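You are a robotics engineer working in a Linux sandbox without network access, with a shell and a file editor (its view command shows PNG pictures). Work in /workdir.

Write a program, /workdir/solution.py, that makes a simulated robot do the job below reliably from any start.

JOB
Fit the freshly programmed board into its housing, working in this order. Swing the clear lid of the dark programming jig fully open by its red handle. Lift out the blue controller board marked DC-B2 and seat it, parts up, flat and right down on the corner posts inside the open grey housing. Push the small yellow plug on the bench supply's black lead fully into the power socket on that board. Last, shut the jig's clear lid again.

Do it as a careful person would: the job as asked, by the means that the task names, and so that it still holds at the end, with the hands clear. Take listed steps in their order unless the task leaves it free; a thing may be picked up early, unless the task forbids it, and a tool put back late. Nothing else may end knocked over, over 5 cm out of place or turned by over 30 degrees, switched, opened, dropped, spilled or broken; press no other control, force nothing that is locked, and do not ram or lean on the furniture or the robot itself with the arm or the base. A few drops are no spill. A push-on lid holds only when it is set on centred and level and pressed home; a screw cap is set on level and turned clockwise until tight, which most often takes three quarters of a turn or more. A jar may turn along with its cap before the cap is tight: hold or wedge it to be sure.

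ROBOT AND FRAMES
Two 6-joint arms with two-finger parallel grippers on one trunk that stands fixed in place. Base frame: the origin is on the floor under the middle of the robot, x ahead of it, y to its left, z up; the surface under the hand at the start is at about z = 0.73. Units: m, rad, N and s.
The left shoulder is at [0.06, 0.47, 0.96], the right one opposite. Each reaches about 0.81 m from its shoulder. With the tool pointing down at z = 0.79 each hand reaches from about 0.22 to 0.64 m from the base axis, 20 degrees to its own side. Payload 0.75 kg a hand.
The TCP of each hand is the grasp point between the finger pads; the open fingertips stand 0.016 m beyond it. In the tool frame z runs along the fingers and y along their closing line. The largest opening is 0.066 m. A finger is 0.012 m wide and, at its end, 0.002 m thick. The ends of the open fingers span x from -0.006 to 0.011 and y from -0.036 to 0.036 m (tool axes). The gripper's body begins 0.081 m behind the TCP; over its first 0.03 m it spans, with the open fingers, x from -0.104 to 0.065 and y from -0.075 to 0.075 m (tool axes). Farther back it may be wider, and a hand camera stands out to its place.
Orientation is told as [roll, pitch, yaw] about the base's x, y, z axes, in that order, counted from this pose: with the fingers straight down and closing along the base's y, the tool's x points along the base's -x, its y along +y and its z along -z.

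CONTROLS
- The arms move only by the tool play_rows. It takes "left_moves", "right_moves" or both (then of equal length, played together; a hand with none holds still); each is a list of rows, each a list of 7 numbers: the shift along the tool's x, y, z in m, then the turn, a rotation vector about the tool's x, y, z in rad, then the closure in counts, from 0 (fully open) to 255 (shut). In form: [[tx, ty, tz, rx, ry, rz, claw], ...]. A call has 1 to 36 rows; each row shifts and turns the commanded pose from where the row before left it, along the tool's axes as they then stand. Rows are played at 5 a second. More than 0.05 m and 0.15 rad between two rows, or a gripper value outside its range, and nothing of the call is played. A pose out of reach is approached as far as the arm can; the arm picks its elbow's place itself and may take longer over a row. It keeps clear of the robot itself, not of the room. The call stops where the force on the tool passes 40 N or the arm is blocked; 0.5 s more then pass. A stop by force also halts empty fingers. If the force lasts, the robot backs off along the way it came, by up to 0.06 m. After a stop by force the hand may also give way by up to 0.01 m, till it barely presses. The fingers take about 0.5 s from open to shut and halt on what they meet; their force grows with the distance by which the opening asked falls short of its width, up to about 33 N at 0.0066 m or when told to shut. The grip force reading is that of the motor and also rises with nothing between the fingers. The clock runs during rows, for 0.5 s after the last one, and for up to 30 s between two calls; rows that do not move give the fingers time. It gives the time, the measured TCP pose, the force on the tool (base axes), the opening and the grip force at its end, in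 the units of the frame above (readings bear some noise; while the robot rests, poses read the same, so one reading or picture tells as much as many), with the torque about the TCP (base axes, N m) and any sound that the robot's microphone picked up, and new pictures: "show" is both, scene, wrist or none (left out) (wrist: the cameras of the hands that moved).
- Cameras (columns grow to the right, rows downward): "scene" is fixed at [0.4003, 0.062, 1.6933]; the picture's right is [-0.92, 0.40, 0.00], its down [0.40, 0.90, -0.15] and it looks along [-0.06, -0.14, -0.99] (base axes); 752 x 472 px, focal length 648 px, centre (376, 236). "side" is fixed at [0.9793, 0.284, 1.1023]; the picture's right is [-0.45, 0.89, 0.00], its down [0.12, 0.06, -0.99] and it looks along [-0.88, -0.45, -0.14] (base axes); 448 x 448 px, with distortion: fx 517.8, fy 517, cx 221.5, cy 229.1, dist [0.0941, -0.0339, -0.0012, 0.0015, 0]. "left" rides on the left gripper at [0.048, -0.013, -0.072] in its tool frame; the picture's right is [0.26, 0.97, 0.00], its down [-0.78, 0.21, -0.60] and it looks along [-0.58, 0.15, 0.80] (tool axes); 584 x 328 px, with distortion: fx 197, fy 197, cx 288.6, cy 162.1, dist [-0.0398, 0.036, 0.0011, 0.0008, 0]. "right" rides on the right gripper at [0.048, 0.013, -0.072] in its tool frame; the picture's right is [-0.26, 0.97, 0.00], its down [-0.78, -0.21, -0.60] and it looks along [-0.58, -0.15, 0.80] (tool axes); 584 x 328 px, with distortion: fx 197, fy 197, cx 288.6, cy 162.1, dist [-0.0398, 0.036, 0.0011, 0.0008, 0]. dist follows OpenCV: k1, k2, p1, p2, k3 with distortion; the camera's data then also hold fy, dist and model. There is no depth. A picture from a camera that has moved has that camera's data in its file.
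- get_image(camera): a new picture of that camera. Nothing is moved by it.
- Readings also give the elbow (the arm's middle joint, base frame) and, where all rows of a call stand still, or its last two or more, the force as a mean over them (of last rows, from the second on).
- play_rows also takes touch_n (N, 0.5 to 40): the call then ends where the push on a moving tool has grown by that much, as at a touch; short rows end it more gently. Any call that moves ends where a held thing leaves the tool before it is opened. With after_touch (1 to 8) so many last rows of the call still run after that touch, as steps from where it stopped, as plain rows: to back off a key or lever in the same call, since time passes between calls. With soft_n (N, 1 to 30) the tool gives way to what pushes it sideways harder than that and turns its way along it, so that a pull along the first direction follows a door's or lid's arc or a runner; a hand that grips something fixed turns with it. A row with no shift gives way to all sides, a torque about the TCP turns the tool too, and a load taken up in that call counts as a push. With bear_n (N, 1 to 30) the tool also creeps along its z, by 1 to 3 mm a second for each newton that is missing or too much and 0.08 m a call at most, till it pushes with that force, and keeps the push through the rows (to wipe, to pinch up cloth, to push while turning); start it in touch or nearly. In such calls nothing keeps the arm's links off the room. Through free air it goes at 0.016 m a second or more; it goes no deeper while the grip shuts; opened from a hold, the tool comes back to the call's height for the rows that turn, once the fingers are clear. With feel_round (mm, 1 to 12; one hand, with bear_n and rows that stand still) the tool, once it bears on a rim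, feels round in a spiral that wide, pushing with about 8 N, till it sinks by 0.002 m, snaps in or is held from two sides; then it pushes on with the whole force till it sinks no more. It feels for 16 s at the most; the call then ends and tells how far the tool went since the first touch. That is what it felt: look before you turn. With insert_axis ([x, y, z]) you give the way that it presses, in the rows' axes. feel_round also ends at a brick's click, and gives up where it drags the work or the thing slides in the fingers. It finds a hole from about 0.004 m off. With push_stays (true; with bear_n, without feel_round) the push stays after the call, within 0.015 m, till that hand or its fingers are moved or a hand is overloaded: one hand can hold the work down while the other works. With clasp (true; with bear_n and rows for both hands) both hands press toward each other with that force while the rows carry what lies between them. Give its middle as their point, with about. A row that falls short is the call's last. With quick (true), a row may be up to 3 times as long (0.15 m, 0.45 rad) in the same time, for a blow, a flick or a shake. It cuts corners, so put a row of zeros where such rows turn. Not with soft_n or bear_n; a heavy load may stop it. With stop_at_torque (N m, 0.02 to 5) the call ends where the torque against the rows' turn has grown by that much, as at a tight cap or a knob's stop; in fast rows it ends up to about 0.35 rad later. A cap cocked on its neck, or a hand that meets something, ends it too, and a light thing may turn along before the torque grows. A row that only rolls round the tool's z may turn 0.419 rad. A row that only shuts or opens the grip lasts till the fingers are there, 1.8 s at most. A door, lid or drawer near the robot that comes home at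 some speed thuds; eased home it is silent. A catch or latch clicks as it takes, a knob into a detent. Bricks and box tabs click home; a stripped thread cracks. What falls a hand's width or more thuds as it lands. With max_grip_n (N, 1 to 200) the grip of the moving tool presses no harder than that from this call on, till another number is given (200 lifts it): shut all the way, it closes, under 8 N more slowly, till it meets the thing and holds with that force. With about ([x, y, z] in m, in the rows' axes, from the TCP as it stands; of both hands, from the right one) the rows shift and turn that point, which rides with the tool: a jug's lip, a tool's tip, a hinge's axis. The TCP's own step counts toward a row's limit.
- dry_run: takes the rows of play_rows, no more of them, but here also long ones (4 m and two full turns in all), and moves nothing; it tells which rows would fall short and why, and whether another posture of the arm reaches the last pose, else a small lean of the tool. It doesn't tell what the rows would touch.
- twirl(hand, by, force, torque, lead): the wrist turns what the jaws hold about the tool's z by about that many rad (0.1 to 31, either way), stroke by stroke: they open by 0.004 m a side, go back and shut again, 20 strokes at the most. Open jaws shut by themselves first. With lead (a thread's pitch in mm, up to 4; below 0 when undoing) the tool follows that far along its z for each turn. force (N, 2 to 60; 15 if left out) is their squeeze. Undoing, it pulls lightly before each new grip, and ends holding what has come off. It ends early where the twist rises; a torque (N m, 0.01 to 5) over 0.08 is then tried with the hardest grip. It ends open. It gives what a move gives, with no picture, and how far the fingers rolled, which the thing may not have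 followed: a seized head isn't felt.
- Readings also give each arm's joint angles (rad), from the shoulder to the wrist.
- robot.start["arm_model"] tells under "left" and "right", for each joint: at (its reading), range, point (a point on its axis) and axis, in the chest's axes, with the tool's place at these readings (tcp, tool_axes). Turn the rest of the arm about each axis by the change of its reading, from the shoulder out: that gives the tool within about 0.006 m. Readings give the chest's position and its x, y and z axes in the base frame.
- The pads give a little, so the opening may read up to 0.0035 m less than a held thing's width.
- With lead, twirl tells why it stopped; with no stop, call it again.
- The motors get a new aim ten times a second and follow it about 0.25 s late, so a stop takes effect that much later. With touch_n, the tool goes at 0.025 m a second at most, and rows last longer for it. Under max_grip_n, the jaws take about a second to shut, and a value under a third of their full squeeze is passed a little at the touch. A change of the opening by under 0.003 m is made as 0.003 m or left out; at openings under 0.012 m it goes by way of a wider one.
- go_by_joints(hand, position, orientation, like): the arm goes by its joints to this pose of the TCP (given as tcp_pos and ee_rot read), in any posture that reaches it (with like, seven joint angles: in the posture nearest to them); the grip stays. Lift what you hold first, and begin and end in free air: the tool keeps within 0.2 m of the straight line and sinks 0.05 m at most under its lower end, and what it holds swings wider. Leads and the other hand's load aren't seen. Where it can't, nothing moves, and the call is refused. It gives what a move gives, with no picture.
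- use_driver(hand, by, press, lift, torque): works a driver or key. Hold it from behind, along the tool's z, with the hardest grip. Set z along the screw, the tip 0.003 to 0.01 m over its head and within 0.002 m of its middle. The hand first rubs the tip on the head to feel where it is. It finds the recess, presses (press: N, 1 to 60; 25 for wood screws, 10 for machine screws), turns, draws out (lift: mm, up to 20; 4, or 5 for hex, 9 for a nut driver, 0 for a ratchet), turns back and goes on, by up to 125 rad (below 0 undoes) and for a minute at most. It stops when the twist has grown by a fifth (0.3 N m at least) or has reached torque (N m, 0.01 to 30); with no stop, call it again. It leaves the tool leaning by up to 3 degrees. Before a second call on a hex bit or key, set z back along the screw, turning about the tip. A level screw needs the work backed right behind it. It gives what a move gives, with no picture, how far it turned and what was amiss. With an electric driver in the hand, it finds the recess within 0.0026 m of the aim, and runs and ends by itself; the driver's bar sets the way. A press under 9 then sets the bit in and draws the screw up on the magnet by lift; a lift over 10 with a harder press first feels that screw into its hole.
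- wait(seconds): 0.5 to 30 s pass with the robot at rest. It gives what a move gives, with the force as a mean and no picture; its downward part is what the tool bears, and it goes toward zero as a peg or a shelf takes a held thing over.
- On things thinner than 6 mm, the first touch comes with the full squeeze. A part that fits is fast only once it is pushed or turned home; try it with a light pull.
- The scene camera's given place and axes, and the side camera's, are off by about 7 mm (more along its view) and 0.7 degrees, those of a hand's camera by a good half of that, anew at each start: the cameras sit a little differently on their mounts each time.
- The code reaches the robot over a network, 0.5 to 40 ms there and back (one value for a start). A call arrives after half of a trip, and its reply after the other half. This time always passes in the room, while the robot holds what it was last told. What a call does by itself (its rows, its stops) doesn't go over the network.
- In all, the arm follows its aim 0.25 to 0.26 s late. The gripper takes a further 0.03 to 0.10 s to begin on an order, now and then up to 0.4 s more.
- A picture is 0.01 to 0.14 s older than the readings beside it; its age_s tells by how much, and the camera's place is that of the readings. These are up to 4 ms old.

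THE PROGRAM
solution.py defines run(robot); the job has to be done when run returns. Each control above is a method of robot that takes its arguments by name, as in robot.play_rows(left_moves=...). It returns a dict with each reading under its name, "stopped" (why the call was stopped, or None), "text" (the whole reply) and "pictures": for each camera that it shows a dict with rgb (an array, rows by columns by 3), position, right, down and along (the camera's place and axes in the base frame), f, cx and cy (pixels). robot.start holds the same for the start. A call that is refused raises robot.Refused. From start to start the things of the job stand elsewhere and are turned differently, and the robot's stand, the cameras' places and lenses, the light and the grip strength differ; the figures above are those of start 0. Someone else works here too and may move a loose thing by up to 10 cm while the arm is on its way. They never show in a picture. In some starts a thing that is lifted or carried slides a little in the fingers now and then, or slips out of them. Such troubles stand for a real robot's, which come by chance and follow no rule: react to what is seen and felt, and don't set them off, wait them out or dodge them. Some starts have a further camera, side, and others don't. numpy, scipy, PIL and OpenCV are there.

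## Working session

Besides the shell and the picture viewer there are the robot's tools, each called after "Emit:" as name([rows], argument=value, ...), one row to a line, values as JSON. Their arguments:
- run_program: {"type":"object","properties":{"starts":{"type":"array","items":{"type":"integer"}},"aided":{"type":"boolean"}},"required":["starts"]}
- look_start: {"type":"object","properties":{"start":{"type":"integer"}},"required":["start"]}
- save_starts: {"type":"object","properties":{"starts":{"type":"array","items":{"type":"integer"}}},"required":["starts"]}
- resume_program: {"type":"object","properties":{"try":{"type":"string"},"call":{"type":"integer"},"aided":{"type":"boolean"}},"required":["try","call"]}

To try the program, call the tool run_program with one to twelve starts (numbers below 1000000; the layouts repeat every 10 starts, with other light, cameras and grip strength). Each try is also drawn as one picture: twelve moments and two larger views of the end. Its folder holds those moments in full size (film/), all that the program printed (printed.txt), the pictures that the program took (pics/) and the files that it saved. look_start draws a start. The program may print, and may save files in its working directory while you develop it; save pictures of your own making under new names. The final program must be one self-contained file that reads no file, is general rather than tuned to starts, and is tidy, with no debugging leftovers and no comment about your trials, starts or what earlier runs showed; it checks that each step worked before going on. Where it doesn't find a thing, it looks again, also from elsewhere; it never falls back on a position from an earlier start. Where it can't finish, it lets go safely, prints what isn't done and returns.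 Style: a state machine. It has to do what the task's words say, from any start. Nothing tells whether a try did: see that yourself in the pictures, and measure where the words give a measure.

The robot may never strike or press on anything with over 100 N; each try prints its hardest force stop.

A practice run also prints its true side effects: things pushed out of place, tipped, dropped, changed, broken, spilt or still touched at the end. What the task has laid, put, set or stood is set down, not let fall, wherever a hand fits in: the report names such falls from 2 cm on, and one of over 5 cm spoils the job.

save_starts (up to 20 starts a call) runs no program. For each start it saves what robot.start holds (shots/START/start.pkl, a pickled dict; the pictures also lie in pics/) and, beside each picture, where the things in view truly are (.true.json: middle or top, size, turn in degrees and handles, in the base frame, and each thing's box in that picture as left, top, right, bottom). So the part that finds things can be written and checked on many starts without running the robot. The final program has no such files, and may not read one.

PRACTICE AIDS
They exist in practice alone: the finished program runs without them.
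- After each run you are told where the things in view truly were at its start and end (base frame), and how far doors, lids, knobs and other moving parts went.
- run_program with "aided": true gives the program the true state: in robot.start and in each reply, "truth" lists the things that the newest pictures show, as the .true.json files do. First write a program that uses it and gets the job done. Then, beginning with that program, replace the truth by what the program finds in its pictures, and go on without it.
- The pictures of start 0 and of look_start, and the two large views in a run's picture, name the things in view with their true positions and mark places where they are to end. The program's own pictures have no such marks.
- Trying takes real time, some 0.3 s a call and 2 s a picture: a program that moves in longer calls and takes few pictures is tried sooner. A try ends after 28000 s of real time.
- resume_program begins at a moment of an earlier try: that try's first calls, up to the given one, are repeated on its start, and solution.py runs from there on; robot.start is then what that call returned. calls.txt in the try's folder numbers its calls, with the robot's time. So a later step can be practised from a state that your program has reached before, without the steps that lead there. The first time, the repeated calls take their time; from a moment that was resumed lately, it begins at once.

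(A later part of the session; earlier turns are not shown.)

```bash
cd /workdir; cat src/10_geometry.py src/40_arm.py
```

```text
"""Moves the programmed board from its jig into its housing, plugs the supply lead in and shuts the jig."""
from collections import Counter

import cv2
import numpy as np
from scipy import ndimage
from scipy.spatial.transform import Rotation

DEG = np.pi / 180
EX, EY, UP = np.eye(3)
TABLE = 0.73


# ---------------------------------------------------------------- geometry

def unit(v):
    v = np.asarray(v, float)
    return v / np.maximum(np.linalg.norm(v, axis=-1, keepdims=True), 1e-12)


def turn(vector):
    return Rotation.from_rotvec(vector).as_matrix()


def turn_vector(matrix):
    return Rotation.from_matrix(matrix).as_rotvec()


def pose(rotation, place):
    T = np.eye(4)
    T[:3, :3], T[:3, 3] = rotation, place
    return T


def inverse(T):
    return pose(T[:3, :3].T, -T[:3, :3].T @ T[:3, 3])


def carry(T, points):
    return np.asarray(points, float) @ T[:3, :3].T + T[:3, 3]


def shifted(T, offset):
    return pose(T[:3, :3], T[:3, 3] + offset)


def offset(T, step):
    """The pose moved along its own axes."""
    return pose(T[:3, :3], carry(T, step))


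def swing(point, vector):
    """The motion that turns by a rotation vector about a point."""
    R = turn(vector)
    return pose(R, point - R @ np.asarray(point, float))


def level(place, yaw):
    return pose(turn(UP * yaw), place)


def yaw_of(T):
    return np.arctan2(T[1, 0], T[0, 0])


def tilt_of(T):
    return np.arccos(np.clip(T[2, 2], -1, 1))


def wrap(angle):
    return (angle + np.pi) % (2 * np.pi) - np.pi


def tool(place, heading, lean, roll=0.0):
    """Tool pose whose fingers lean from straight down toward a heading (degrees)."""
    R = turn(UP * heading * DEG) @ turn(EX * roll * DEG) @ turn(-EY * lean * DEG)
    return pose(R @ np.diag([-1.0, 1.0, -1.0]), place)


def between(A, B, step, angle):
    """Evenly spaced poses from A (left out) to B."""
    w, d = turn_vector(A[:3, :3].T @ B[:3, :3]), B[:3, 3] - A[:3, 3]
    n = max(1, int(np.ceil(max(np.linalg.norm(d) / step, np.linalg.norm(w) / angle))))
    return [pose(A[:3, :3] @ turn(w * k / n), A[:3, 3] + d * k / n) for k in range(1, n + 1)]


def grid(*axes):
    return np.stack(np.meshgrid(*axes, indexing="ij"), -1).reshape(-1, len(axes))


# ---------------------------------------------------------------- the arms

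class Chain:
    """The kinematics of one arm."""

    def __init__(self, start, name):
        model = start["arm_model"][name]
        chest = pose(Rotation.from_matrix(np.array(start["chest axes"]).T).as_matrix(), start["chest position"])
        self.used = [0, 1, 3, 4, 5, 6]
        self.zero = np.array(model["at"])[self.used]
        self.limits = np.array(model["range"])[self.used]
        self.points = carry(chest, np.array(model["point"])[self.used])
        self.axes = unit(np.array(model["axis"])[self.used]) @ chest[:3, :3].T
        self.tip = chest @ pose(Rotation.from_matrix(np.array(model["tool_axes"]).T).as_matrix(), model["tcp"])
        self.shoulder = self.points[1]

    def forward(self, q):
        """The tool's pose and its Jacobian."""
        T, points, axes = np.eye(4), [], []
        for point, axis, R in zip(self.points, self.axes, turn(self.axes * (q - self.zero)[:, None])):
            points.append(carry(T, point))
            axes.append(T[:3, :3] @ axis)
            T = T @ pose(R, point - R @ point)
        T = T @ self.tip
        return T, np.vstack([np.cross(axes, T[:3, 3] - np.array(points)).T, np.array(axes).T])

    def solve(self, T, q):
        """Joint angles near q for a pose, and by how much they miss it."""
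        scale = np.array([1, 1, 1, 0.2, 0.2, 0.2])
        for _ in range(60):
            now, J = self.forward(q)
            miss = scale * np.r_[T[:3, 3] - now[:3, 3], turn_vector(T[:3, :3] @ now[:3, :3].T)]
            if np.linalg.norm(miss) < 3e-5:
                break
            J = J * scale[:, None]
            step = np.linalg.solve(J.T @ J + 2e-5 * np.eye(6), J.T @ miss)
            q = np.clip(q + step * min(1, 0.3 / max(abs(step).max(), 1e-9)), *self.limits.T)
        return q, np.linalg.norm(miss)

    def strain(self, poses):
        """0 for poses that the arm holds at ease; it grows near the ends of its reach and ranges."""
        worst = 0.0
        for T in poses:
            q, miss = self.solve(T, self.zero)
            stretch = np.linalg.norm(T[:3, 3] - 0.2 * T[:3, 2] - self.shoulder)
            room = np.minimum(q - self.limits[:, 0], self.limits[:, 1] - q).min()
            worst = max(worst, 1000 * miss + max(0, (stretch - 0.56) / 0.02) ** 2
                        + max(0, (0.08 - room) / 0.04) + max(0, (0.35 - q[4]) / 0.1))
        return worst


class Hand:
    """One arm with its gripper and camera.

    Poses are true ones: what the camera has shown of the readings' error is allowed for. The
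    joints are soft and stick, so each is led by its friction band and by the load it is to bear.
    """

    # Small rolls make the robot solve for its joints anew, which it skips for a pose that is nearly met.
    NUDGES = (0.03, -0.03, 0.03, -0.03, 0.014, -0.014, 0.014, 0)
    STIFFNESS = np.array([50.0, 130.0, 230.0, 10.4, 37.0, 10.4])
    WIDEST = 0.066

    def __init__(self, robot, name):
        self.robot, self.name, self.reply = robot, name, robot.start
        self.chain = Chain(robot.start, name)
        self.command, self.claw = self.read, 0
        self.friction = np.array([[0, -9, 2, 0, -3, 0], [2, 20, 4.5, 0.5, 1, 0.5]], float).T * 1e-3
        self.doubt = np.array([np.diag([0.005, 0.0005 + 0.1 * band]) ** 2 for band in self.friction[:, 1]])
        self.twist, self.shift, self.heard = np.eye(3), np.zeros(3), ""
        self.mount, self.mount_match = None, 0.0

    @property
    def read(self):
        R = Rotation.from_euler("xyz", self.reply[self.name + "_ee_rot"]).as_matrix()
        return pose(R @ np.diag([-1.0, 1.0, -1.0]), self.reply[self.name + "_tcp_pos"])

    @property
    def pose(self):
        return pose(self.twist @ self.read[:3, :3], self.read[:3, 3] + self.shift)

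    @property
    def place(self):
        return self.pose[:3, 3]

    @property
    def joints(self):
        return self.chain.solve(self.read, np.array(self.reply[self.name + "_joint angles"])[self.chain.used])[0]

    @property
    def opening(self):
        return self.reply[self.name + "_width"]

    @property
    def holds(self):
        return self.claw == 255 and self.opening > 0.004

    def as_read(self, T):
        return pose(self.twist.T @ T[:3, :3], T[:3, 3] - self.shift)

    def play(self, commands):
        """Sends these commanded poses as rows. Returns False if the call was stopped."""
        path = [self.command]
        for T in commands:
            path += between(path[-1], T, 0.048, 0.145)
        for first in range(1, len(path), 36):
            steps = [inverse(A) @ B for A, B in zip(path[first - 1:], path[first:first + 36])]
            rows = [[*map(float, D[:3, 3]), *map(float, turn_vector(D[:3, :3])), self.claw] for D in steps]
            self.reply = self.robot.play_rows(**{self.name + "_moves": rows})
            self.heard += str(self.reply.get("heard", ""))
            if self.reply["stopped"]:
                self.command = self.read
                return False
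            self.command = path[first + len(rows) - 1]
        return True

    def follow(self, poses, force=None, fine=False):
        """Goes through the poses: in free air, or against something with a force."""
        q = first = self.joints
        rest, way = q.copy(), np.zeros(6)
        aim = self.chain.solve(self.command, q)[0]
        sag, band = self.friction.T
        aims = []
        for T in poses:
            q = self.chain.solve(self.as_read(T), q)[0]
            load = 0 if force is None else self.chain.forward(q)[1][:3].T @ force / self.STIFFNESS
            moves = (abs(q - rest) > 0.0004) | (force is not None)
            way = np.where(moves, np.clip((q - rest + load) / 0.0004, -1, 1), way)
            if not aims:
                aims.append(np.where(moves, rest + sag + load + 0.8 * way * band, aim))
            aim = np.where(moves, q + sag + load + way * band, aim)
            rest = np.where(moves, q, rest)
            aims.append(aim)
        aims += [aim + [0, 0, 0, 0, 0, roll] for roll in (self.NUDGES if fine else [0])]
        done = self.play([self.chain.forward(c)[0] for c in aims + [aim]])
        if done and force is None:
            self.learn(aim - self.joints, way, abs(self.joints - first).max(), 0.0012 if fine else 0.005)
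        return done

    def learn(self, lags, ways, travel, noise):
        """A Kalman step on each joint's sag and friction band, from how far it stayed behind its aim."""
        for friction, doubt, lag, way in zip(self.friction, self.doubt, lags, ways):
            doubt[0, 0] += (0.0005 + 0.01 * travel) ** 2
            if way:
                h = np.array([1, way])
                gain = doubt @ h / (h @ doubt @ h + (noise + 0.005 * travel) ** 2)
                friction += gain * np.clip(lag - h @ friction, -0.015, 0.015)
                doubt -= np.outer(gain, h @ doubt)

    def move(self, T, step=0.02, **options):
        return self.follow(between(self.pose, T, step, 0.1), **options)

    def settle(self, T, within, tries=4):
        """Moves until the hand is that near to the pose."""
        for _ in range(tries):
            miss = inverse(self.pose) @ T
            if np.linalg.norm(miss[:3, 3]) < within and np.linalg.norm(turn_vector(miss[:3, :3])) < 12 * within:
                return
            self.move(T, 0.015, fine=True)

    def relax(self):
        """Takes the load off the joints where the hand stands."""
        self.play([self.chain.forward(self.joints + self.friction[:, 0])[0]] * 2)

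    def grip(self, opening):
        claw = int(round(255 * (1 - opening / self.WIDEST)))
        if claw != self.claw:
            self.claw = claw
            self.play([self.command] * 5)

    def calibrate(self, picture):
        """Finds the camera's place on the hand from where it sees the fingertips."""
        view = View(picture)
        given = inverse(self.read) @ view.pose
        view.pose = np.eye(4)
        for reach in (20, 30, 12):
            M, match = track([view], finger_shape(self.opening), inverse(given), [0.005] * 3 + [0.004] * 3,
                             (reach, 14, 10, 6, 4, 3, 2))
            if self.mount is None or match > self.mount_match:
                self.mount, self.mount_match = inverse(M), match

    def view(self):
        picture = self.robot.get_image(camera=self.name)["pictures"][self.name]
        if self.mount_match < 0.8 and self.opening > 0.06:
            self.calibrate(picture)
        view = View(picture)
        view.pose = self.pose @ self.mount
        for hull in finger_hulls(self.opening):
            view.cover(carry(self.pose, hull))
        return view

    def agree(self, view, seen, known):
        """Corrects the hand's pose, and with it the view's, by a thing whose pose is known.

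        What is too much for an error of the hand is the thing's own move: returns its pose.
        """
        R = known[:3, :3] @ seen[:3, :3].T
        if abs(yaw_of(R @ self.twist)) > 8 * DEG:
            R = turn(-UP * yaw_of(R)) @ R
        place = self.place + R @ (seen[:3, 3] - self.place)
        error = known[:3, 3] - place
        if np.linalg.norm((self.shift + error)[:2]) > 0.03:
            error[:2] = 0
        self.twist, self.shift = R @ self.twist, self.shift + error
        view.pose = self.pose @ self.mount
        return pose(R @ seen[:3, :3], place + error)
```

```bash
cd /workdir; sed -n 228,285p src/50_job.py; cat src/20_vision.py
```

```text
            self.withdraw(held[0], 0.034)
        return "check_open"

    def check_open(self):
        if not self.find_jig():
            return "check_open"
        if self.lid < LID_OPEN - 4:
            return "open_lid"
        self.done = max(self.done, 1)
        self.board = shifted(self.jig, UP * NEST)
        return "take_board" if self.find_housing("empty housing") else "give_up"

    def shut_lid(self):
        if not self.find_jig():
            return "shut_lid"
        held = self.grip_handle()
        if held is None:
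            return "shut_lid"
        hand, grip = held
        self.swing_lid(hand, grip, 0)
        if self.lid < 10:
            for force in (3, 6):
                hand.move(shifted(hand.pose, -0.001 * UP), force=-force * UP)
        pressed = hand.holds and self.lid < 10
        self.withdraw(hand, 0.034)
        return "check_shut" if pressed else "shut_lid"

    def check_shut(self):
        if not self.find_jig():
            return "check_shut"
        if self.lid > 0:
            return "shut_lid"
        self.done = 4
        return "finish"

    # The board

    @staticmethod
    def socket_grip(board, heading, lean):
        """The board is wider than the gripper opens, so it is taken by its socket."""
        sin, cos = np.sin(lean * DEG), np.cos(lean * DEG)
        back = (0.0035 * cos - 0.0125 * sin) * turn(UP * heading * DEG)[:, 0]
        return board @ tool(SOCKET * [1, 1, 0] + back + UP * (0.016 * cos + 0.008 * sin + 0.0015), heading, lean)

    def seat(self, turned=False):
        return self.housing @ level(UP * SEAT, np.pi * turned)

    def find_board(self):
        """Looks for a board that is not where it was expected."""
        if not self.find_jig():
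            return "find_board"
        for view in self.overviews():
            for height in (0.002, RIM, NEST - 0.008):
                guess = level([*self.housing[:2, 3], TABLE + height], yaw_of(self.housing))
                seen = find(view, self.shapes["board"], guess, 0.3, np.arange(0, 360, 10),
                            [0.02, 0.02, 0.02, 0.2, 0.2, 0.2], 0.6)
                if seen is not None:
                    self.board = seen

# ---------------------------------------------------------------- pictures

class View:
    """One picture with its lens and the camera's pose in the room."""

    def __init__(self, picture):
        self.rgb = np.asarray(picture["rgb"], np.float32)
        axes = np.array([picture["right"], picture["down"], picture["along"]], float).T
        self.pose = pose(Rotation.from_matrix(axes).as_matrix(), picture["position"])
        self.focal = np.array([picture["f"], picture.get("fy", picture["f"])], float)
        self.centre = np.array([picture["cx"], picture["cy"]], float)
        self.dist = np.array(picture.get("dist", np.zeros(5)), float)
        self.free = np.ones(self.rgb.shape[:2], np.float32)
        self.free[:2] = self.free[-2:] = self.free[:, :2] = self.free[:, -2:] = 0

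    def project(self, points):
        """Pixels of points that are given in the camera's frame."""
        points = np.asarray(points, float)
        x, y = np.moveaxis(np.clip(points[..., :2] / np.maximum(points[..., 2:], 1e-4), -4, 4), -1, 0)
        k1, k2, p1, p2, k3 = self.dist
        r = np.minimum(x * x + y * y, 3.5)
        gain = 1 + r * (k1 + r * (k2 + r * k3))
        bent = [x * gain + 2 * p1 * x * y + p2 * (r + 2 * x * x),
                y * gain + 2 * p2 * x * y + p1 * (r + 2 * y * y)]
        return np.stack(bent, -1) * self.focal + self.centre

    def ray(self, pixels):
        """Directions in the room in which these pixels look."""
        pixels = np.asarray(pixels, float)
        flat = (pixels - self.centre) / self.focal
        for _ in range(20):
            rays = np.concatenate([flat, np.ones(flat.shape[:-1] + (1,))], -1)
            flat = flat + 0.7 * (pixels - self.project(rays)) / self.focal
        return unit(rays) @ self.pose[:3, :3].T

    def pixels(self, points):
        """Pixels of points that are given in the room's frame."""
        return self.project(carry(inverse(self.pose), points))

    def meet(self, pixel, height):
        """The point at a height that a pixel looks at."""
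        ray = self.ray(pixel)
        return self.pose[:3, 3] + ray * (height - self.pose[2, 3]) / min(ray[2], -0.02)

    def logs(self, blur=0.8):
        return np.log(cv2.GaussianBlur(self.rgb, (0, 0), blur) + 12)

    def cover(self, corners, margin=2):
        """Marks the hull of these points in the room as hiding what lies behind it."""
        hull = cv2.convexHull(np.round(self.pixels(corners)).astype(np.int32))
        cv2.fillPoly(self.free, [hull], 0)
        cv2.polylines(self.free, [hull], True, 0, 2 * margin + 1)


def sample(image, pixels):
    """Values of an image at pixels of any array shape."""
    flat = np.asarray(pixels, np.float32).reshape(-1, 2)
    table = np.pad(flat, ((0, -len(flat) % 512), (0, 0))).reshape(-1, 512, 2)
    values = cv2.remap(image, table, None, cv2.INTER_LINEAR, borderMode=cv2.BORDER_REPLICATE)
    return values.reshape((-1,) + image.shape[2:])[:len(flat)].reshape(pixels.shape[:-1] + image.shape[2:])


class Shape:
    """A thing as the colour edges that it shows and the boxes that may hide them."""

    def __init__(self, spacing=0.003):
        self.spacing, self.rows, self.boxes, self.outline = spacing, [], [], []

    def edge(self, a, b, inward, tone, face=(0, 0, 0), width=0.0, outline=False):
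        """Toward `inward` the colour changes by `tone`.

        With a width it is a stripe of that tone, or a round rod if it has no `inward`.
        """
        a, b = np.array(a, float), np.array(b, float)
        n = max(2, int(round(np.linalg.norm(b - a) / self.spacing)))
        for share in (np.arange(n) + 0.5) / n:
            self.rows.append([*(a + share * (b - a)), *unit(b - a), *inward, *face, *tone, width])
        if outline:
            self.outline.append((a, b, np.array(inward, float), np.array(tone, float)))

    def rectangle(self, xs, ys, z, tone, trim=0.001, walls=False, sides="lrbf", **options):
        (x0, x1), (y0, y1) = xs, ys
        edges = {"l": ((x0, y0 + trim, z), (x0, y1 - trim, z), EX),
                 "r": ((x1, y0 + trim, z), (x1, y1 - trim, z), -EX),
                 "b": ((x0 + trim, y0, z), (x1 - trim, y0, z), EY),
                 "f": ((x0 + trim, y1, z), (x1 - trim, y1, z), -EY)}
        for a, b, inward in (edges[side] for side in sides):
            if walls:
                self.edge(a, b, inward + walls * UP, tone, -walls * inward, **options)
            else:
                self.edge(a, b, inward, tone, UP, **options)

    def box(self, xs, ys, zs):
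        self.boxes.append(np.array([xs, ys, zs], float).T)

    def add(self, other, lift, gain=1.0):
        """Takes in another shape, raised by `lift`, whose colours show `gain` times weaker."""
        rise = UP * lift
        self.rows += [[*(row[:3] + rise), *row[3:12], *(gain * np.array(row[12:15])), row[15]] for row in other.rows]
        self.outline += [(a + rise, b + rise, inward, gain * tone) for a, b, inward, tone in other.outline]
        self.boxes += [box + rise for box in other.boxes]
        return self

    def visible(self, view, M):
        """The rows that the camera sees with the shape at M in its frame."""
        rows = np.array(self.rows)
        sight = inverse(M)[:3, 3] - rows[:, :3]
        facing = np.sum(unit(sight) * rows[:, 9:12], 1)
        seen = (facing > 0.03) | ~rows[:, 9:12].any(1)
        for box in self.boxes:
            ends = (box[:, None] - rows[:, :3]) / np.where(abs(sight) < 1e-9, 1e-9, sight)
            enter, leave = ends.min(0).max(1), ends.max(0).min(1)
            seen &= (leave - np.maximum(enter, 0)) * np.linalg.norm(sight, axis=1) < 0.0007
        points = carry(M, rows[:, :3])
        return rows[seen & (points[:, 2] > 0.01) & (sample(view.free, view.project(points)) > 0.99)]


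def edge_profiles(view, rows, M, reach):
    """How well each edge point matches the picture at offsets across the edge."""
    def seen_at(offset):
        return view.project(carry(M, rows[:, :3] + offset))

    pixels = seen_at(0)
    along = unit(seen_at(1e-4 * rows[:, 3:6]) - pixels)
    across = along[:, ::-1] * [1, -1]
    rod = unit(np.cross(rows[:, 3:6], inverse(M)[:3, 3] - rows[:, :3]))
    inward = np.where(rows[:, 6:9].any(1, keepdims=True), rows[:, 6:9], rod)
    scale = np.sum((seen_at(1e-4 * inward) - pixels) * across, 1) / 1e-4
    across = across * np.where(scale < 0, -1, 1)[:, None]
    steps = np.arange(-reach - 13, reach + 14)
    line = pixels[:, None] + steps[:, None] * across[:, None]
    colours = sum(sample(view.rgb, line + k * along[:, None]) for k in (-1.2, 0, 1.2)) / 3
    mean = ndimage.gaussian_filter1d(colours, 4.0, 1) + 12
    change = 4 * ndimage.gaussian_filter1d(colours, 1.1, 1, order=1)
    stripe = np.clip(np.round(0.3 * rows[:, 15] * abs(scale)), 1, 7) * (rows[:, 15] > 0)
    for size in np.unique(stripe[stripe > 0]):
        bend = ndimage.gaussian_filter1d(colours[stripe == size], size + 0.2, 1, order=2, truncate=6)
        change[stripe == size] = -3 * (size + 0.2) ** 2 * bend
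    match = np.einsum("nsc,nc->ns", change / mean, rows[:, 12:15]) * (sample(view.free, line) > 0.99)
    return pixels, across, match[:, 12:-12]


def edge_matches(view, shape, T, reach):
    """For each visible edge point: its place, the nearest matching edge and that one's strength."""
    M = inverse(view.pose) @ T
    rows = shape.visible(view, M)
    if len(rows) < 4:
        return None
    pixels, across, match = edge_profiles(view, rows, M, reach)
    offsets = np.arange(-reach, reach + 1)
    left, middle, right = match[:, :-2], match[:, 1:-1], match[:, 2:]
    merit = np.tanh(0.5 * middle) * ((middle >= left) & (middle > right)) * np.exp(-0.3 * (offsets / reach) ** 2)
    best = np.arange(len(rows)), merit.argmax(1)
    bend = np.maximum(2 * middle[best] - left[best] - right[best], 1e-6)
    found = offsets[best[1]] + np.clip(0.5 * (right[best] - left[best]) / bend, -0.5, 0.5)
    strength = np.clip(1.5 * middle[best] - 0.5, 0, 1) * (merit[best] > 0)

    def misses(trial):
        seen = view.project(carry(inverse(view.pose) @ trial, rows[:, :3]))
        return found - np.sum((seen - pixels) * across, 1)

    return misses, strength


def track(views, shape, T, spread, reaches=(10, 6, 4, 3, 2), prior=None):
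    """Fits the shape's pose to the edges in the pictures.

    `spread` gives the expected shift and turn from the prior, along the shape's own axes.
    Returns the pose and the share of the visible edge points that match.
    """
    prior = T if prior is None else prior
    firm = 1 / np.asarray(spread, float) ** 2
    for reach in reaches:
        matches = [match for view in views if (match := edge_matches(view, shape, T, reach))]
        if not matches:
            return T, 0.0
        strength = np.concatenate([weights for _, weights in matches])
        for _ in range(3):
            miss, *nudged = (np.concatenate([misses(T @ pose(turn(e[3:]), e[:3])) for misses, _ in matches])
                             for e in 1e-5 * np.eye(7, 6, -1))
            J = (miss - np.array(nudged)).T / 1e-5
            weight = strength / (1 + (miss / (0.3 * reach)) ** 2) ** 2 / (0.5 + 0.3 * reach) ** 2
            off = inverse(T) @ prior
            pull = np.r_[off[:3, 3], turn_vector(off[:3, :3])]
            step = np.linalg.solve(J.T * weight @ J + np.diag(firm), J.T @ (weight * miss) + firm * pull)
            T = T @ pose(turn(step[3:]), step[:3])
    return T, float(np.sum(strength * np.exp(-0.5 * (miss / 1.2) ** 2)) / max(len(miss), 30))


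def search(view, shape, middle, reach, yaws, keep=5, cell=0.0025):
    """Level poses around `middle` at which the shape's outline best matches the picture."""
    size = max(np.abs(np.r_[a[:2], b[:2]]).max() for a, b, _, _ in shape.outline)
    inner, border = int(reach / cell), int(size / cell) + 2
    axis = np.arange(-inner - border, inner + border + 1) * cell
    plane = grid(axis, axis, [0]).reshape(len(axis), -1, 3)
    logs, found = view.logs(), []
    for yaw in yaws:
        frame = level(middle, yaw)
        total, length, planes = 0.0, 0, {}
        for a, b, inward, tone in shape.outline:
            if a[2] not in planes:
                pixels = view.pixels(carry(frame, plane + UP * a[2]))
                planes[a[2]] = sample(logs, pixels), sample(view.free, pixels) > 0.99
            colours, free = planes[a[2]]
            k = int(abs(inward[1]) > abs(inward[0]))
            tones = colours @ tone.astype(np.float32) * np.float32(np.sign(inward[k]))
            change = np.clip(np.roll(tones, -1, k) - np.roll(tones, 1, k), 0, 1)
            change *= np.roll(free, -1, k) & np.roll(free, 1, k)
            n = max(1, int(np.linalg.norm(b - a) / cell))
            change = ndimage.uniform_filter1d(ndimage.maximum_filter1d(change, 2, k), n, 1 - k)
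            i, j = border + np.round((a + b)[:2] / 2 / cell).astype(int)
            total = total + n * change[i:i + 2 * inner + 1, j:j + 2 * inner + 1]
            length += n
        total = ndimage.gaussian_filter(total / length, 0.7)
        peaks = np.argwhere(total == ndimage.maximum_filter(total, 9))
        for i, j in peaks[np.argsort(-total[tuple(peaks.T)])[:keep]]:
            found.append((total[i, j], level(carry(frame, [(i - inner) * cell, (j - inner) * cell, 0]), yaw)))
    best = []
    for _, T in sorted(found, key=lambda item: -item[0]):
        if len(best) < keep and all(np.linalg.norm(T[:3, 3] - B[:3, 3]) > 0.012
                                    or abs(wrap(yaw_of(T) - yaw_of(B))) > 12 * DEG for B in best):
            best.append(T)
    return best


def find(view, shape, guess, reach, turns, spread, least):
    """The best match of a shape near a guess, also turned by these degrees, or None."""
    best, match = track([view], shape, guess, spread, (14, 10, 6, 4, 3, 2))
    if match < 0.75:
        cell = 0.0025 if reach < 0.08 else 0.004
        for T in search(view, shape, guess[:3, 3], reach, yaw_of(guess) + np.array(turns) * DEG, cell=cell):
            T, score = track([view], shape, T, spread, (8, 5, 4, 3, 2))
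            if score > match:
                best, match = T, score
    return best if match >= least else None


def reddest(view, choices):
    """Which of several sets of points lies on red best, and how red it is."""
    red = np.clip(view.logs(1.5) @ np.float32([1, -1.3, 0.3]) - 0.25, 0, 0.7) * view.free
    redness = sample(red, view.pixels(choices)).mean(1)
    return redness.argmax(), redness.max()


def yellow_spots(view, height):
    """Places at a height that show a small patch of a deeper yellow than the bench's."""
    logs = view.logs(0.9)
    red, yellow = logs[..., 0] - logs[..., 1], logs[..., 1] - logs[..., 2]
    deep = yellow > np.percentile(yellow[view.free > 0], 90) + 0.2
    deep &= (red < 0.6 * yellow) & (red > 0.05 * yellow) & (view.free > 0)
    labels, count = ndimage.label(ndimage.binary_dilation(deep, iterations=2))
    spots = []
    for label in range(1, count + 1):
        pixels = np.argwhere(deep & (labels == label))[:, ::-1]
        place = view.meet(pixels.mean(0), height)
        sight = carry(inverse(view.pose), place)
        area = len(pixels) * sight[2] ** 3 / np.linalg.norm(sight) / view.focal.prod()
        if 12e-6 < area < 650e-6:
            spots.append(place)
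    return spots


def clutter(view, middle):
    """1 where the picture shows something else than the bare bench around a place on it."""
    logs = view.logs(0.6)
    light, yellow = logs.mean(2), logs[..., 1] - logs[..., 2]
    around = view.pixels(middle + grid(*[np.linspace(-0.07, 0.07, 15)] * 2, [0]))
    bench = sample(yellow, around) >= np.percentile(sample(yellow, around), 60)
    other = light < np.median(sample(light, around)[bench]) - 0.55
    other |= yellow < 0.45 * np.median(sample(yellow, around)[bench])
    return cv2.GaussianBlur(ndimage.binary_dilation(other | (view.free < 1)).astype(np.float32), (0, 0), 1)
```

```bash
cd /workdir; cat src/30_models.py; cat dev/tail.py; cat dev/d.sh dev/ov.sh dev/build.sh
```

```text
# ---------------------------------------------------------------- what the things look like

LIGHTER = np.array([1.0, 1.0, 1.0]) / 3
BLUER = np.array([-0.75, -0.25, 1.0])
GREENER = np.array([-0.4, 1.0, -0.6])
REDDER = np.array([1.0, -0.8, -0.2])
YELLOWER = np.array([0.2, 0.8, -1.0])

# The board's frame lies on its top face: x toward the socket's end, y toward the lettering.
SOCKET = np.array([0.030, -0.002, 0.0105])
# The jig's frame lies on the table under the board: x along the hinge, y toward the handle.
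JIG_TOP, NEST = 0.0705, 0.089
HINGE = np.array([0.0, -0.0806, 0.112])
HANDLE = np.array([0.0, 0.056, 0.1425])
LID_OPEN = 95
# The middle line of the handle's arch, from the middle of its bar.
ARCH = np.array([(x, 0, np.interp(abs(x), [0, 0.012, 0.022, 0.030, 0.035, 0.0395],
                                  [0, -0.0005, -0.002, -0.0053, -0.0115, -0.0275]))
                 for x in (-0.039, -0.037, -0.035, -0.03, -0.022, -0.012, 0, 0.012, 0.022, 0.03, 0.035, 0.037, 0.039)])
# The housing's frame lies on the table under its middle, x along its length.
RIM, SEAT = 0.032, 0.013
# The plug's frame lies on its axis where it is pinched, z toward the lead; its body as (z, radius).
PLUG_PROFILE = [(-0.021, 0.0048), (-0.019, 0.0065), (0.005, 0.0065), (0.015, 0.0039)]
FOOT = np.array([0, 0, -0.021])

# Boxes that the hands keep clear of, as ranges along x, y and z of the thing's frame.
JIG_SOLIDS = [((-0.1, 0.1), (-0.1, 0.1), (0, JIG_TOP)), ((-0.095, 0.095), (-0.095, -0.07), (0, 0.118)),
              ((-0.078, -0.065), (0.054, 0.066), (0, 0.108)), ((0.065, 0.078), (0.054, 0.066), (0, 0.108))]
LID_SOLIDS = [((-0.08, 0.08), (-0.08, 0.07), (0.09, 0.116)), ((-0.045, 0.045), (0.05, 0.062), (0.11, 0.148))]
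WALLS = [((-0.065, -0.0618), (-0.05, 0.05), (0, RIM)), ((0.0618, 0.065), (-0.05, 0.05), (0, RIM)),
         ((-0.065, 0.065), (-0.05, -0.0468), (0, RIM)), ((-0.065, 0.065), (0.0468, 0.05), (0, RIM))]
BOARD_CORNERS = grid([-0.05, 0.05], [-0.035, 0.035], [-0.002, 0])


def lid_pose(jig, angle):
    """Where the frame of the shut lid, which is that of the jig, has got to at an angle in degrees."""
    return jig @ swing(HINGE, EX * angle * DEG)


def finger_points(points, side, opening):
    return np.asarray(points, float) * [1, side, 1] + EY * side * opening / 2


def finger_shape(opening):
    """The outline of the fingertips in the tool's frame."""
    shape = Shape(0.0012)
    near, far = np.array([0.008, 0.0007, 0.016]), np.array([-0.001, 0, 0.015])
    for side in (-1, 1):
        for a, b, inward in ((near, near + 0.03 * np.array([0.22, 0.40, -1]), (-1, -1, -1)),
                             (far, far + 0.03 * np.array([-0.37, 0.10, -1]), (1, 1, 0)),
                             (near, far, (0, 1, -1))):
            shape.edge(*finger_points([a, b], side, opening), finger_points(inward, side, 0), -5 * LIGHTER)
    return shape


def finger_hulls(opening):
    """Convex pieces that together hold the fingers, in the tool's frame."""
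    blade = [(0.008, 0, 0.016), (0.008, 0.001, 0.016), (-0.001, 0, 0.015),
             (0.021, 0.025, -0.045), (0.021, 0.005, -0.045), (-0.024, 0.005, -0.045), (-0.024, 0.025, -0.045)]
    root = [(0.020, 0.005, -0.040), (0.020, 0.030, -0.038), (0.020, 0.041, -0.046), (0.015, 0.045, -0.07),
            (0.015, 0.005, -0.07), (-0.024, 0.005, -0.045), (-0.024, 0.045, -0.07), (-0.024, 0.005, -0.07)]
    return [finger_points(piece, side, opening) for side in (-1, 1) for piece in (blade, root)]


def finger_cloud(openings):
    """Points on the outside of the fingers at these openings, in the tool's frame."""
    blade = [(x0 + share * x1, 0.001 + 0.024 * share, 0.016 - 0.061 * share)
             for share in np.linspace(0, 1, 9) for x0, x1 in ((0.008, 0.013), (0.0035, -0.005), (-0.001, -0.023))]
    return np.vstack([finger_points(blade, side, opening) for side in (-1, 1) for opening in openings])


# Points on the gripper's body and camera, in the tool's frame.
GRIPPER_CLOUD = np.vstack([grid([-0.025, 0.025], np.linspace(-0.075, 0.075, 9), [-0.081, -0.111]),
                           grid([-0.104, -0.08, -0.055], np.linspace(-0.03, 0.03, 4), [-0.081, -0.111]),
                           grid([0.045, 0.065], np.linspace(-0.035, 0.035, 4), [-0.075, -0.105])])


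def block(shape, xs, ys, zs, tone):
    """A box of one tone: its foot where a wall faces the camera, its top edge elsewhere."""
    shape.rectangle(xs, ys, zs[0], tone, walls=1)
    shape.rectangle(xs, ys, zs[1], tone, walls=-1)
    shape.box(xs, ys, zs)


def board_shape(socket=True):
    shape = Shape(0.002)
    for z, walls in ((-0.0016, 1), (0, -1)):
        shape.rectangle((-0.05, 0.05), (-0.035, 0.035), z, 3 * BLUER, 0.002, walls, "lrf", outline=not z)
    shape.edge((-0.034, -0.0255, 0), (0.034, -0.0255, 0), UP - EY, 3 * GREENER, EY)
    shape.rectangle((-0.035, 0.035), (-0.0335, -0.0255), 0.0098, 4 * GREENER, outline=True, sides="lrb")
    shape.edge((-0.034, -0.0255, 0.0098), (0.034, -0.0255, 0.0098), -EY, 4 * LIGHTER, UP, outline=True)
    shape.box((-0.035, 0.035), (-0.0335, -0.0255), (0, 0.0098))
    if socket:
        shape.spacing = 0.0012
        x, y, z = SOCKET
        block(shape, (x - 0.0065, x + 0.0065), (y - 0.0065, y + 0.0065), (0, z), -2 * BLUER - 2 * LIGHTER)
        for angle in np.arange(8) * np.pi / 4:
            out, side = turn(UP * angle)[:, :2].T
            shape.edge(SOCKET + 0.0045 * out - 0.001 * side, SOCKET + 0.0045 * out + 0.001 * side,
                       -out, 2 * LIGHTER, UP)
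    return shape


def guides(shape, z, tone):
    """The tops of the four angles that hold the board's corners."""
    for x in (-1, 1):
        for y in (-1, 1):
            shape.edge((0.054 * x, 0.026 * y, z), (0.054 * x, 0.040 * y, z), EX, tone, UP, 0.004)
            shape.edge((0.041 * x, 0.0393 * y, z), (0.055 * x, 0.0393 * y, z), EY, tone, UP, 0.004)


def handle_shape():
    shape = Shape(0.003)
    for a, b in zip(ARCH, ARCH[1:]):
        shape.edge(a, b, (0, 0, 0), 1.5 * REDDER, width=0.0095)
    return shape


def jig_shape(shut):
    shape = Shape(0.005)
    xs, ys = (-0.099, 0.099), (-0.099, 0.0795)
    shape.rectangle((-0.095, 0.095), (-0.094, 0.075), 0.005, 3 * BLUER, 0.006, 1, "lrb")
    shape.rectangle(xs, ys, JIG_TOP, 2.5 * BLUER, 0.006, -1, "lrb", outline=True)
    shape.rectangle(xs, ys, JIG_TOP, 2 * BLUER - LIGHTER, 0.006, 0, "f", outline=True)
    shape.box(xs, ys, (0.02, JIG_TOP))
    shape.spacing = 0.003
    for x in (-0.0715, 0.0715):
        shape.rectangle((x - 0.006, x + 0.006), (0.054, 0.066), 0.1075, 4 * LIGHTER)
    guides(shape, 0.093, 4 * LIGHTER)
    if shut:
        shape.add(board_shape(socket=False), NEST, 2.2)
        shape.edge(HANDLE - 0.03 * EX, HANDLE + 0.03 * EX, (0, 0, 0), 1.5 * REDDER, width=0.01)
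        for side in (-1, 1):
            shape.outline += 2 * [(HANDLE + [-0.04, 0.005 * side, 0], HANDLE + [0.04, 0.005 * side, 0],
                                   -side * EY, 2 * REDDER)]
    return shape


def housing_shape(empty):
    shape = Shape(0.003)
    xs, ys = (-0.065, 0.065), (-0.05, 0.05)
    shape.rectangle(xs, ys, 0, 3 * BLUER, 0.003, 1, outline=True)
    shape.rectangle(xs, ys, RIM, 3 * BLUER, 0.003, -1, outline=True)
    shape.rectangle((-0.0618, 0.0618), (-0.0468, 0.0468), RIM, -4 * LIGHTER, 0.003, outline=True)
    guides(shape, 0.017, 6 * LIGHTER)
    if empty:
        shape.rectangle((-0.038, 0.038), (-0.0216, 0.0216), 0.0105, 6 * LIGHTER, 0.002)
    for wall in WALLS:
        shape.box(*wall)
    return shape


def seated_shape():
    """The board as far as the housing's walls let it be seen."""
    shape = board_shape()
    for xs, ys, _ in WALLS:
        shape.box(xs, ys, (-SEAT, RIM - SEAT + 0.002))
    return shape


class PlugShape(Shape):
    """The plug's round yellow body, whose outline depends on the view."""

    def __init__(self):
        super().__init__(0.0012)
        angles = np.arange(16) * np.pi / 8
        self.skin = np.array([(r * np.cos(a), r * np.sin(a), z) for z, r in PLUG_PROFILE for a in angles])

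    def visible(self, view, M):
        seen = carry(M, self.skin)
        flat = (seen[:, :2] / np.maximum(seen[:, 2:], 1e-3)).astype(np.float32)
        corners = self.skin[cv2.convexHull(flat, returnPoints=False).ravel()]
        self.rows = []
        for a, b in zip(corners, np.roll(corners, 1, 0)):
            self.edge(a, b, unit(self.skin.mean(0) - (a + b) / 2), 3 * YELLOWER)
        return super().visible(view, M)

# ================= dev harness
import pickle, os, time, traceback, json
np.set_printoptions(precision=1,suppress=True,linewidth=200)
exec(open('/workdir/dev/draw.py').read())
_F=open('dbg.txt','w'); _S=dict(n=0,truth={},pics=0,t0=time.time())
def dbg(*a): print(*a,file=_F,flush=True)
class _Rob:
    def __init__(s,r): s.r=r; s.start=r.start; s.Refused=r.Refused; s.log=[]; s.up(r.start)
    def up(s,r):
        for t in r.get('truth') or []:
            if 'centre' in t: _S['truth'][t['name']]=t
    def __getattr__(s,k):
        def f(**kw):
            r=getattr(s.r,k)(**kw); _S['n']+=1; s.up(r); s.log.append((_S['n'],k,kw,r))
            ex=[(x,r[x]) for x in r if not x.startswith(('left','right','chest','stopped','text','clock','truth','pictures','stops so','taken'))]
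            if r.get('stopped') or ex: dbg('  !',_S['n'],k,r.get('stopped'),ex)
            if k=='get_image' and r.get('truth'): dbg('   T',_tr(r['truth']))
            return r
        return f
def _tr(T):
    o=[]
    for t in T:
        n={'programming jig lid':'lid','controller board':'brd','controller housing':'hou','supply lead plug':'plg','programming jig':'jig'}.get(t['name'])
        if n=='lid': o.append(f"lid {t['now']}")
        elif n and 'centre' in t: o.append(f"{n} {','.join(str(int(round(1e3*c))) for c in t['centre'])} y{t['yaw']:.0f} t{t['tilt']}")
    return ' | '.join(sorted(o))
def _jig(T): return f"{T[:3,3]*1e3} y{yaw_of(T)/DEG:.1f} t{tilt_of(T)/DEG:.1f}"
_follow=Hand.follow
def _f(s,poses,force=None,**k):
    free=force is None; r=_follow(s,poses,force,**k); d=poses[-1][:3,3]-s.place; a=np.linalg.norm(turn_vector(poses[-1][:3,:3]@s.pose[:3,:3].T))
    dbg(_S['n'],s.name[0],'at',s.place*1e3,'miss',d*1e3,f'{a/DEG:.1f}','' if free else f'F{np.array(force,float)} read {np.array(s.reply[s.name+"_wrist_force"])}',f'w{s.opening*1e3:.1f}'); return r
Hand.follow=_f
_grip=Hand.grip
def _g(s,*a,**k): r=_grip(s,*a,**k); dbg(_S['n'],s.name[0],'grip',a,f'w{s.opening*1e3:.1f}',s.reply[s.name+'_grip_force']); return r
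Hand.grip=_g
_agree=Hand.agree
def _a(s,*a,**k): r=_agree(s,*a,**k); dbg('   agree',s.name[0],_jig(r),'twist',turn_vector(s.twist)/DEG,'shift',s.shift*1e3); return r
Hand.agree=_a
_VI=View.__init__; _views=[]
def _vi(s,p): _VI(s,p); s.n=_S['n']; s.fits={}; _views.append(s)
View.__init__=_vi
_track=track
def track(views,shape,*a,**k):
    T,m=_track(views,shape,*a,**k)
    for v in views:
        if m>=v.fits.get(id(shape),(0,0,-1))[2] or len(views)>1: v.fits[id(shape)]=(shape,inverse(v.pose)@T,m,v.free.copy()>0)
    return T,m
def _flush():
    os.makedirs('ov',exist_ok=True)
    for v in _views:
        try: save(f'ov/{v.n:03d}.jpg',overlay(v,[(f[0],f[1],f[3]) for f in v.fits.values()],1.5,text=f'{v.n} '+' '.join(f'{f[2]:.2f}' for f in v.fits.values())))
        except Exception as e: dbg('ov',e)
    dbg('scores',*[f'{v.n}:'+'/'.join(f'{f[2]:.2f}' for f in v.fits.values()) for v in _views if v.fits]); _views.clear()
def run(robot):
    rob=_Rob(robot); cfg=json.load(open('/workdir/dev/cfg.json')); state='start'
    if cfg.get('resume'):
        job,state,_S['n']=pickle.load(open(cfg['resume'],'rb')); old=job; rob.start=dict(old['start'],**robot.start); job=Job(rob)
        for h,d in zip(job.hands,old['hands']): h.__dict__.update(d)
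        job.__dict__.update({k:(job.hands[v[1]] if isinstance(v,tuple) and v[:1]==('hand',) else v) for k,v in old['job'].items()}); state=cfg.get('state') or state
    else: job=Job(rob)
    _e=job.easiest
    def _ez(c,t):
        t0=time.time(); r=_e(c,t); dbg('   choice',r and [getattr(x,'name',x) for x in r],r and f'{t(*r):.2f}',f'{time.time()-t0:.1f}s'); return r
    job.easiest=_ez
    def wrap_(name):
        f=getattr(job,name)
        def g():
            keep={k:(('hand',job.hands.index(v)) if isinstance(v,Hand) else v) for k,v in job.__dict__.items() if k not in('robot','hands','shapes','plug_views') and not callable(v) and not isinstance(v,View)}
            pickle.dump((dict(start={k:v for k,v in rob.start.items() if k!='pictures'},job=keep,hands=[{k:v for k,v in h.__dict__.items() if k not in('robot','chain')} for h in job.hands]),name,_S['n']),open(f'st_{_S["n"]}_{name}.pkl','wb'))
            dbg('==',name,_S['n'],f'lid {job.lid:.0f}'); _S.setdefault('seq',[]).append(f"{name}@{_S['n']}")
            if name==cfg.get('stop'): raise KeyboardInterrupt
            return f()
        setattr(job,name,g)
    for name in cfg['states']:
        if hasattr(job,name): wrap_(name)
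    try: job.run(state)
    except KeyboardInterrupt: pass
    except Exception: dbg(traceback.format_exc()); print(traceback.format_exc()[-500:])
    print(*_S.get('seq',[])); _flush()
    if cfg.get('log'): pickle.dump(dict(start=robot.start,log=rob.log),open('log.pkl','wb'))
#!/bin/bash
# d.sh run [from-regex] : short dbg
sed -n "/${2:-.}/,\$p" /workdir/runs/$1/dbg.txt | sed 's/| jig [^|]*//; s/| hou [^|]*//; s/\[ */[/g; s/  */ /g; s/-0\. /0 /g' | cut -c1-${3:-150}
#!/bin/bash
# ov.sh run cols scale n...
r=$1; c=$2; s=$3; shift 3; f=""; for n in "$@"; do f="$f /workdir/runs/$r/ov/$(printf %03d $n).jpg"; done
[ -z "$f" ] && f=$(ls /workdir/runs/$r/ov/*.jpg)
python3 /workdir/dev/mont.py /workdir/view/a.png $c $s $f
#!/bin/bash
# build.sh final | build.sh '{"stop":..., "resume":...}'
cd /workdir
if [ "$1" = final ]; then cat src/*.py > solution.py; else
cat src/*.py dev/exp.py dev/tail.py > solution.py
python3 - "$1" <<'P'
import json,sys
c=dict(log=True,states="start survey open_lid check_open find_board take_board seat_board refind_housing put_board_back check_board find_plug take_plug aim_plug refind_socket push_plug check_plug shut_lid check_shut finish give_up".split()); c.update(json.loads(sys.argv[1] or '{}')); json.dump(c,open('dev/cfg.json','w'))
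P
fi
python3 -m py_compile solution.py
```

```bash
cd /workdir; dev/d.sh 015_start0 . 170 | head -75
```

```text
== start 0 lid 0
== survey 0 lid 0
1 l at [309.3 361.4 1072.8] miss [0.7 -1.4 -2.8] 1.2 w65.9
1 l grip (0.066,) w65.9 0.0
2 r at [307.1 -361.9 1073.4] miss [2.9 1.9 -3.4] 1.1 w65.9
2 r grip (0.066,) w65.9 0.1
 T brd 484,39,823 y-135 t0 | lid -0.0 | plg 441,-170,748 y-67 t0
3 l grip (0.066,) w65.9 0.0
3 r grip (0.066,) w65.9 0.1
 T brd 484,39,823 y-135 t0 | lid -0.0 | plg 441,-170,748 y-67 t0
== open_lid 4 lid 0
 choice ['right', 1, 42] 0.01 0.3s
4 l grip (0.066,) w65.9 0.0
5 r at [400. 23.2 953. ] miss [2.8 0.2 7.6] 1.2 w65.9
6 r grip (0.034,) w34.0 0.0
 T brd 484,39,823 y-135 t0 | lid -0.0 | plg 441,-170,748 y-67 t0
 agree r [451. 70.6 872.5] y44.4 t0.0 twist [0.1 0.1 -1.3] shift [8.7 -6.6 6.1]
8 r at [420.2 41.2 915. ] miss [-0.5 -1.1 1.6] 0.2 w34.0
 T brd 484,39,823 y-135 t0 | lid -0.0 | plg 441,-170,748 y-67 t0
 agree r [451. 70.6 872.5] y44.4 t0.0 twist [0.2 0.1 -2.7] shift [7.2 -7.6 -3. ]
10 r at [426.6 49.7 894.7] miss [1.7 -1.4 -0.2] 0.3 w34.0
 T brd 484,39,823 y-135 t0 | lid -0.0 | plg 441,-170,748 y-67 t0
 agree r [451. 70.6 872.5] y44.4 t0.0 twist [0.2 -0.1 -3.3] shift [6.2 -8. -2.8]
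12 r at [437.2 56.9 872.2] miss [-0.5 -0.3 0.3] 0.1 w34.0
13 r grip (0,) w9.4 33.0
14 r at [437.1 56.8 872.6] miss [0.4 -1. 4.7] 0.8 F[0.4 -0.4 1.9] read [15.3 27.8 -11.4] w9.4
15 r at [437.3 56.7 872.8] miss [0.3 -1. 4.9] 0.8 F[0.6 -0.6 3.1] read [3.6 11.5 -15. ] w9.4
16 r at [437.8 56.6 873.2] miss [-0.2 -1. 4.7] 0.6 F[0.8 -0.8 4.2] read [8.2 20.8 -13.6] w9.5
17 r at [438.1 56.6 874.1] miss [-0.4 -1.1 4.3] 0.9 F[1. -1.1 5.4] read [-1.6 9.3 -18.3] w9.4
18 r at [439.2 56.7 874.8] miss [-1.3 -1.3 4.5] 1.2 F[1.3 -1.3 6.5] read [-0.9 11.2 -19.2] w9.4
19 r at [440.4 57. 876.2] miss [-2.4 -1.8 3.9] 1.3 F[1.6 -1.6 7.7] read [1.1 15.7 -21. ] w9.5
20 r at [442.5 57.3 878.2] miss [-4.2 -2.4 3.4] 2.1 F[1.9 -1.9 8.8] read [6.1 24.7 -21.4] w9.5
21 r at [444.4 57. 880.6] miss [-5.6 -2.6 3.1] 2.3 F[2.2 -2.3 9.9] read [1.9 20.1 -24.7] w9.5
 ! 22 play_rows stopped in row 2 (right hand): the force on the tool passed its limit at 40 N (the readings are from after the stop); the commanded pose is now the measur
22 r at [439.8 59. 876.9] miss [9.9 -15.7 40.3] 9.4 F[0.4 -0.4 0.8] read [-4.8 -4.8 -4.9] w9.5
 ! 23 play_rows stopped in row 4 (right hand): the force on the tool passed its limit at 40 N (the readings are from after the stop); the commanded pose is now the measur
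23 r at [435.1 60.6 873.1] miss [3.3 -5.7 8.7] 1.7 F[0.4 -0.5 2.1] read [-2.3 -1.7 -2.4] w9.5
 ! 24 play_rows stopped in row 4 (right hand): the force on the tool passed its limit at 40 N (the readings are from after the stop); the commanded pose is now the measur
24 r at [434.9 60.6 872.9] miss [2.6 -4.8 4.4] 1.0 F[0.6 -0.6 3.3] read [-3.5 -9.5 -4.7] w9.5
25 r at [435.1 60.5 873.3] miss [2.4 -4.7 3.8] 1.0 F[0.8 -0.9 4.4] read [7.8 23. -19. ] w9.5
26 r at [435.4 60.1 873.9] miss [2.2 -4.4 3.6] 1.1 F[1.1 -1.1 5.6] read [10.7 30.1 -17.6] w9.5
27 r at [436.2 60.3 874.8] miss [1.5 -4.7 3.4] 1.6 F[1.3 -1.3 6.7] read [7.7 25.2 -20.5] w9.5
28 r at [437.2 60.2 875.8] miss [0.6 -4.8 3.3] 1.9 F[1.6 -1.6 7.9] read [3.8 22.6 -22.7] w9.5
29 r at [438.9 60.3 877.5] miss [-0.8 -5.1 2.7] 2.0 F[1.8 -1.9 9. ] read [2.2 21.1 -24.7] w9.5
 ! 30 play_rows stopped in row 4 (right hand): the force on the tool passed its limit at 40 N (the readings are from after the stop); the commanded pose is now the measur
30 r at [437.6 61.7 875.8] miss [0.8 -6.9 6.2] 2.6 F[2.2 -2.2 10.1] read [-5.1 -4.6 -5.5] w9.7
 ! 31 play_rows stopped in row 5 (right hand): the force on the tool passed its limit at 40 N (the readings are from after the stop); the commanded pose is now the measur
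31 r at [439.9 62.8 873.7] miss [-1.9 -7.6 6.3] 3.0 F[2.3 -2.4 11.3] read [-2.5 -2.7 -4.6] w9.7
 ! 32 play_rows stopped in row 5 (right hand): the force on the tool passed its limit at 40 N (the readings are from after the stop); the commanded pose is now the measur
32 r at [447.3 59.4 873.8] miss [-9.6 -3.8 4.4] 3.3 F[2.4 -2.5 12.5] read [5.1 6.9 -3.4] w9.7
 ! 33 play_rows stopped in row 5 (right hand): the force on the tool passed its limit at 40 N (the readings are from after the stop); the commanded pose is now the measur
33 r at [455.7 56.2 876.7] miss [-17.7 -1. 3.3] 3.4 F[2.8 -2.8 13.6] read [2.7 6.7 -2.8] w9.7
 ! 34 play_rows stopped in row 5 (right hand): the force on the tool passed its limit at 40 N (the readings are from after the stop); the commanded pose is now the measur
34 r at [464.1 51.7 874.1] miss [-25. 2.5 10.9] 4.5 F[3.4 -3.5 14.6] read [-1.9 1.1 -1.2] w9.5
 ! 35 play_rows stopped in row 5 (right hand): the force on the tool passed its limit at 40 N (the readings are from after the stop); the commanded pose is now the measur
35 r at [472.4 48.1 874.3] miss [-33.3 6.1 10.6] 5.4 F[3.7 -3.7 15.8] read [-0.8 1.4 -1. ] w9.5
 ! 36 play_rows stopped in row 4 (right hand): the force on the tool passed its limit at 40 N (the readings are from after the stop); the commanded pose is now the measur
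36 r at [460.1 45.5 874.2] miss [-9.8 -2.8 44.3] 9.3 F[0.4 -0.4 0.8] read [-8.5 -8. 2.6] w9.5
 ! 37 play_rows stopped in row 7 (right hand): the force on the tool passed its limit at 40 N (the readings are from after the stop); the commanded pose is now the measur
37 r at [455.4 43. 875.1] miss [-6.1 0.7 41.3] 5.8 F[0.4 -0.4 0.8] read [-4.7 -6.7 -4. ] w9.5
 ! 38 play_rows stopped in row 7 (right hand): the force on the tool passed its limit at 40 N (the readings are from after the stop); the commanded pose is now the measur
38 r at [452.3 42.2 875. ] miss [-2.8 1.3 41.9] 6.2 F[0.4 -0.4 0.8] read [-4.7 -7.3 -1.6] w9.7
40 r grip (0.034,) w33.6 0.0
41 r at [429.2 17.1 939.8] miss [-1. -1.5 -4.8] 1.2 w33.6
== check_open 41 lid 3
41 l grip (0.066,) w65.9 0.0
42 r at [304.4 -360.1 1073. ] miss [5.6 0.1 -3. ] 2.7 w33.6
43 r grip (0.066,) w65.7 0.1
 T brd 501,30,823 y-129 t0 | lid -0.0 | plg 441,-170,748 y-67 t0
== open_lid 44 lid 0
 choice ['right', 1, 47] 1.03 0.7s
44 l grip (0.066,) w65.9 0.0
45 r at [415.8 1.9 958.7] miss [1.9 -0.9 -1.1] 0.7 w65.7
46 r grip (0.034,) w33.6 0.0
 T brd 501,30,823 y-129 t0 | lid -0.0 | plg 441,-170,748 y-67 t0
```

```bash
cd /workdir; ls runs/015_start0 runs/015_start0/ov | head -120 | tr '\n' ' '; cat runs/015_start0/printed.txt | head
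```

```text
runs/015_start0: calls.txt dbg.txt film film.png log.pkl ov pics printed.txt solution.py st_0_start.pkl st_0_survey.pkl st_121_check_open.pkl st_124_open_lid.pkl st_161_check_open.pkl st_164_open_lid.pkl st_182_check_open.pkl st_186_take_board.pkl st_200_seat_board.pkl st_219_check_board.pkl st_224_find_plug.pkl st_226_take_plug.pkl st_238_aim_plug.pkl st_266_aim_plug.pkl st_296_aim_plug.pkl st_315_push_plug.pkl st_329_aim_plug.pkl st_361_aim_plug.pkl st_369_refind_socket.pkl st_381_give_up.pkl st_397_finish.pkl st_41_check_open.pkl st_44_open_lid.pkl st_4_open_lid.pkl st_81_check_open.pkl st_84_open_lid.pkl  runs/015_start0/ov: 000.jpg 003.jpg 004.jpg 007.jpg 009.jpg 011.jpg 044.jpg 047.jpg 049.jpg 051.jpg 084.jpg 087.jpg 089.jpg 091.jpg 124.jpg 127.jpg 129.jpg 131.jpg 164.jpg 167.jpg 170.jpg 172.jpg 185.jpg 186.jpg 188.jpg 192.jpg 194.jpg 198.jpg 201.jpg 205.jpg 207.jpg 209.jpg 211.jpg 214.jpg 222.jpg 224.jpg 226.jpg 228.jpg 231.jpg 233.jpg 235.jpg 239.jpg 241.jpg 243.jpg 246.jpg 250.jpg 254.jpg 259.jpg 264.jpg 267.jpg 269.jpg 272.jpg 274.jpg 278.jpg 285.jpg 290.jpg 294.jpg 297.jpg 299.jpg 301.jpg 303.jpg 308.jpg 315.jpg 330.jpg 335.jpg 340.jpg 345.jpg 353.jpg 360.jpg 362.jpg 369.jpg 372.jpg 374.jpg 376.jpg 378.jpg 380.jpg Not done: plug the supply lead in; shut the jig's lid
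start@0 survey@0 open_lid@4 check_open@41 open_lid@44 check_open@81 open_lid@84 check_open@121 open_lid@124 check_open@161 open_lid@164 check_open@182 take_board@186 seat_board@200 check_board@219 find_plug@224 take_plug@226 aim_plug@238 aim_plug@266 aim_plug@296 push_plug@315 aim_plug@329 aim_plug@361 refind_socket@369 give_up@381 finish@397
```

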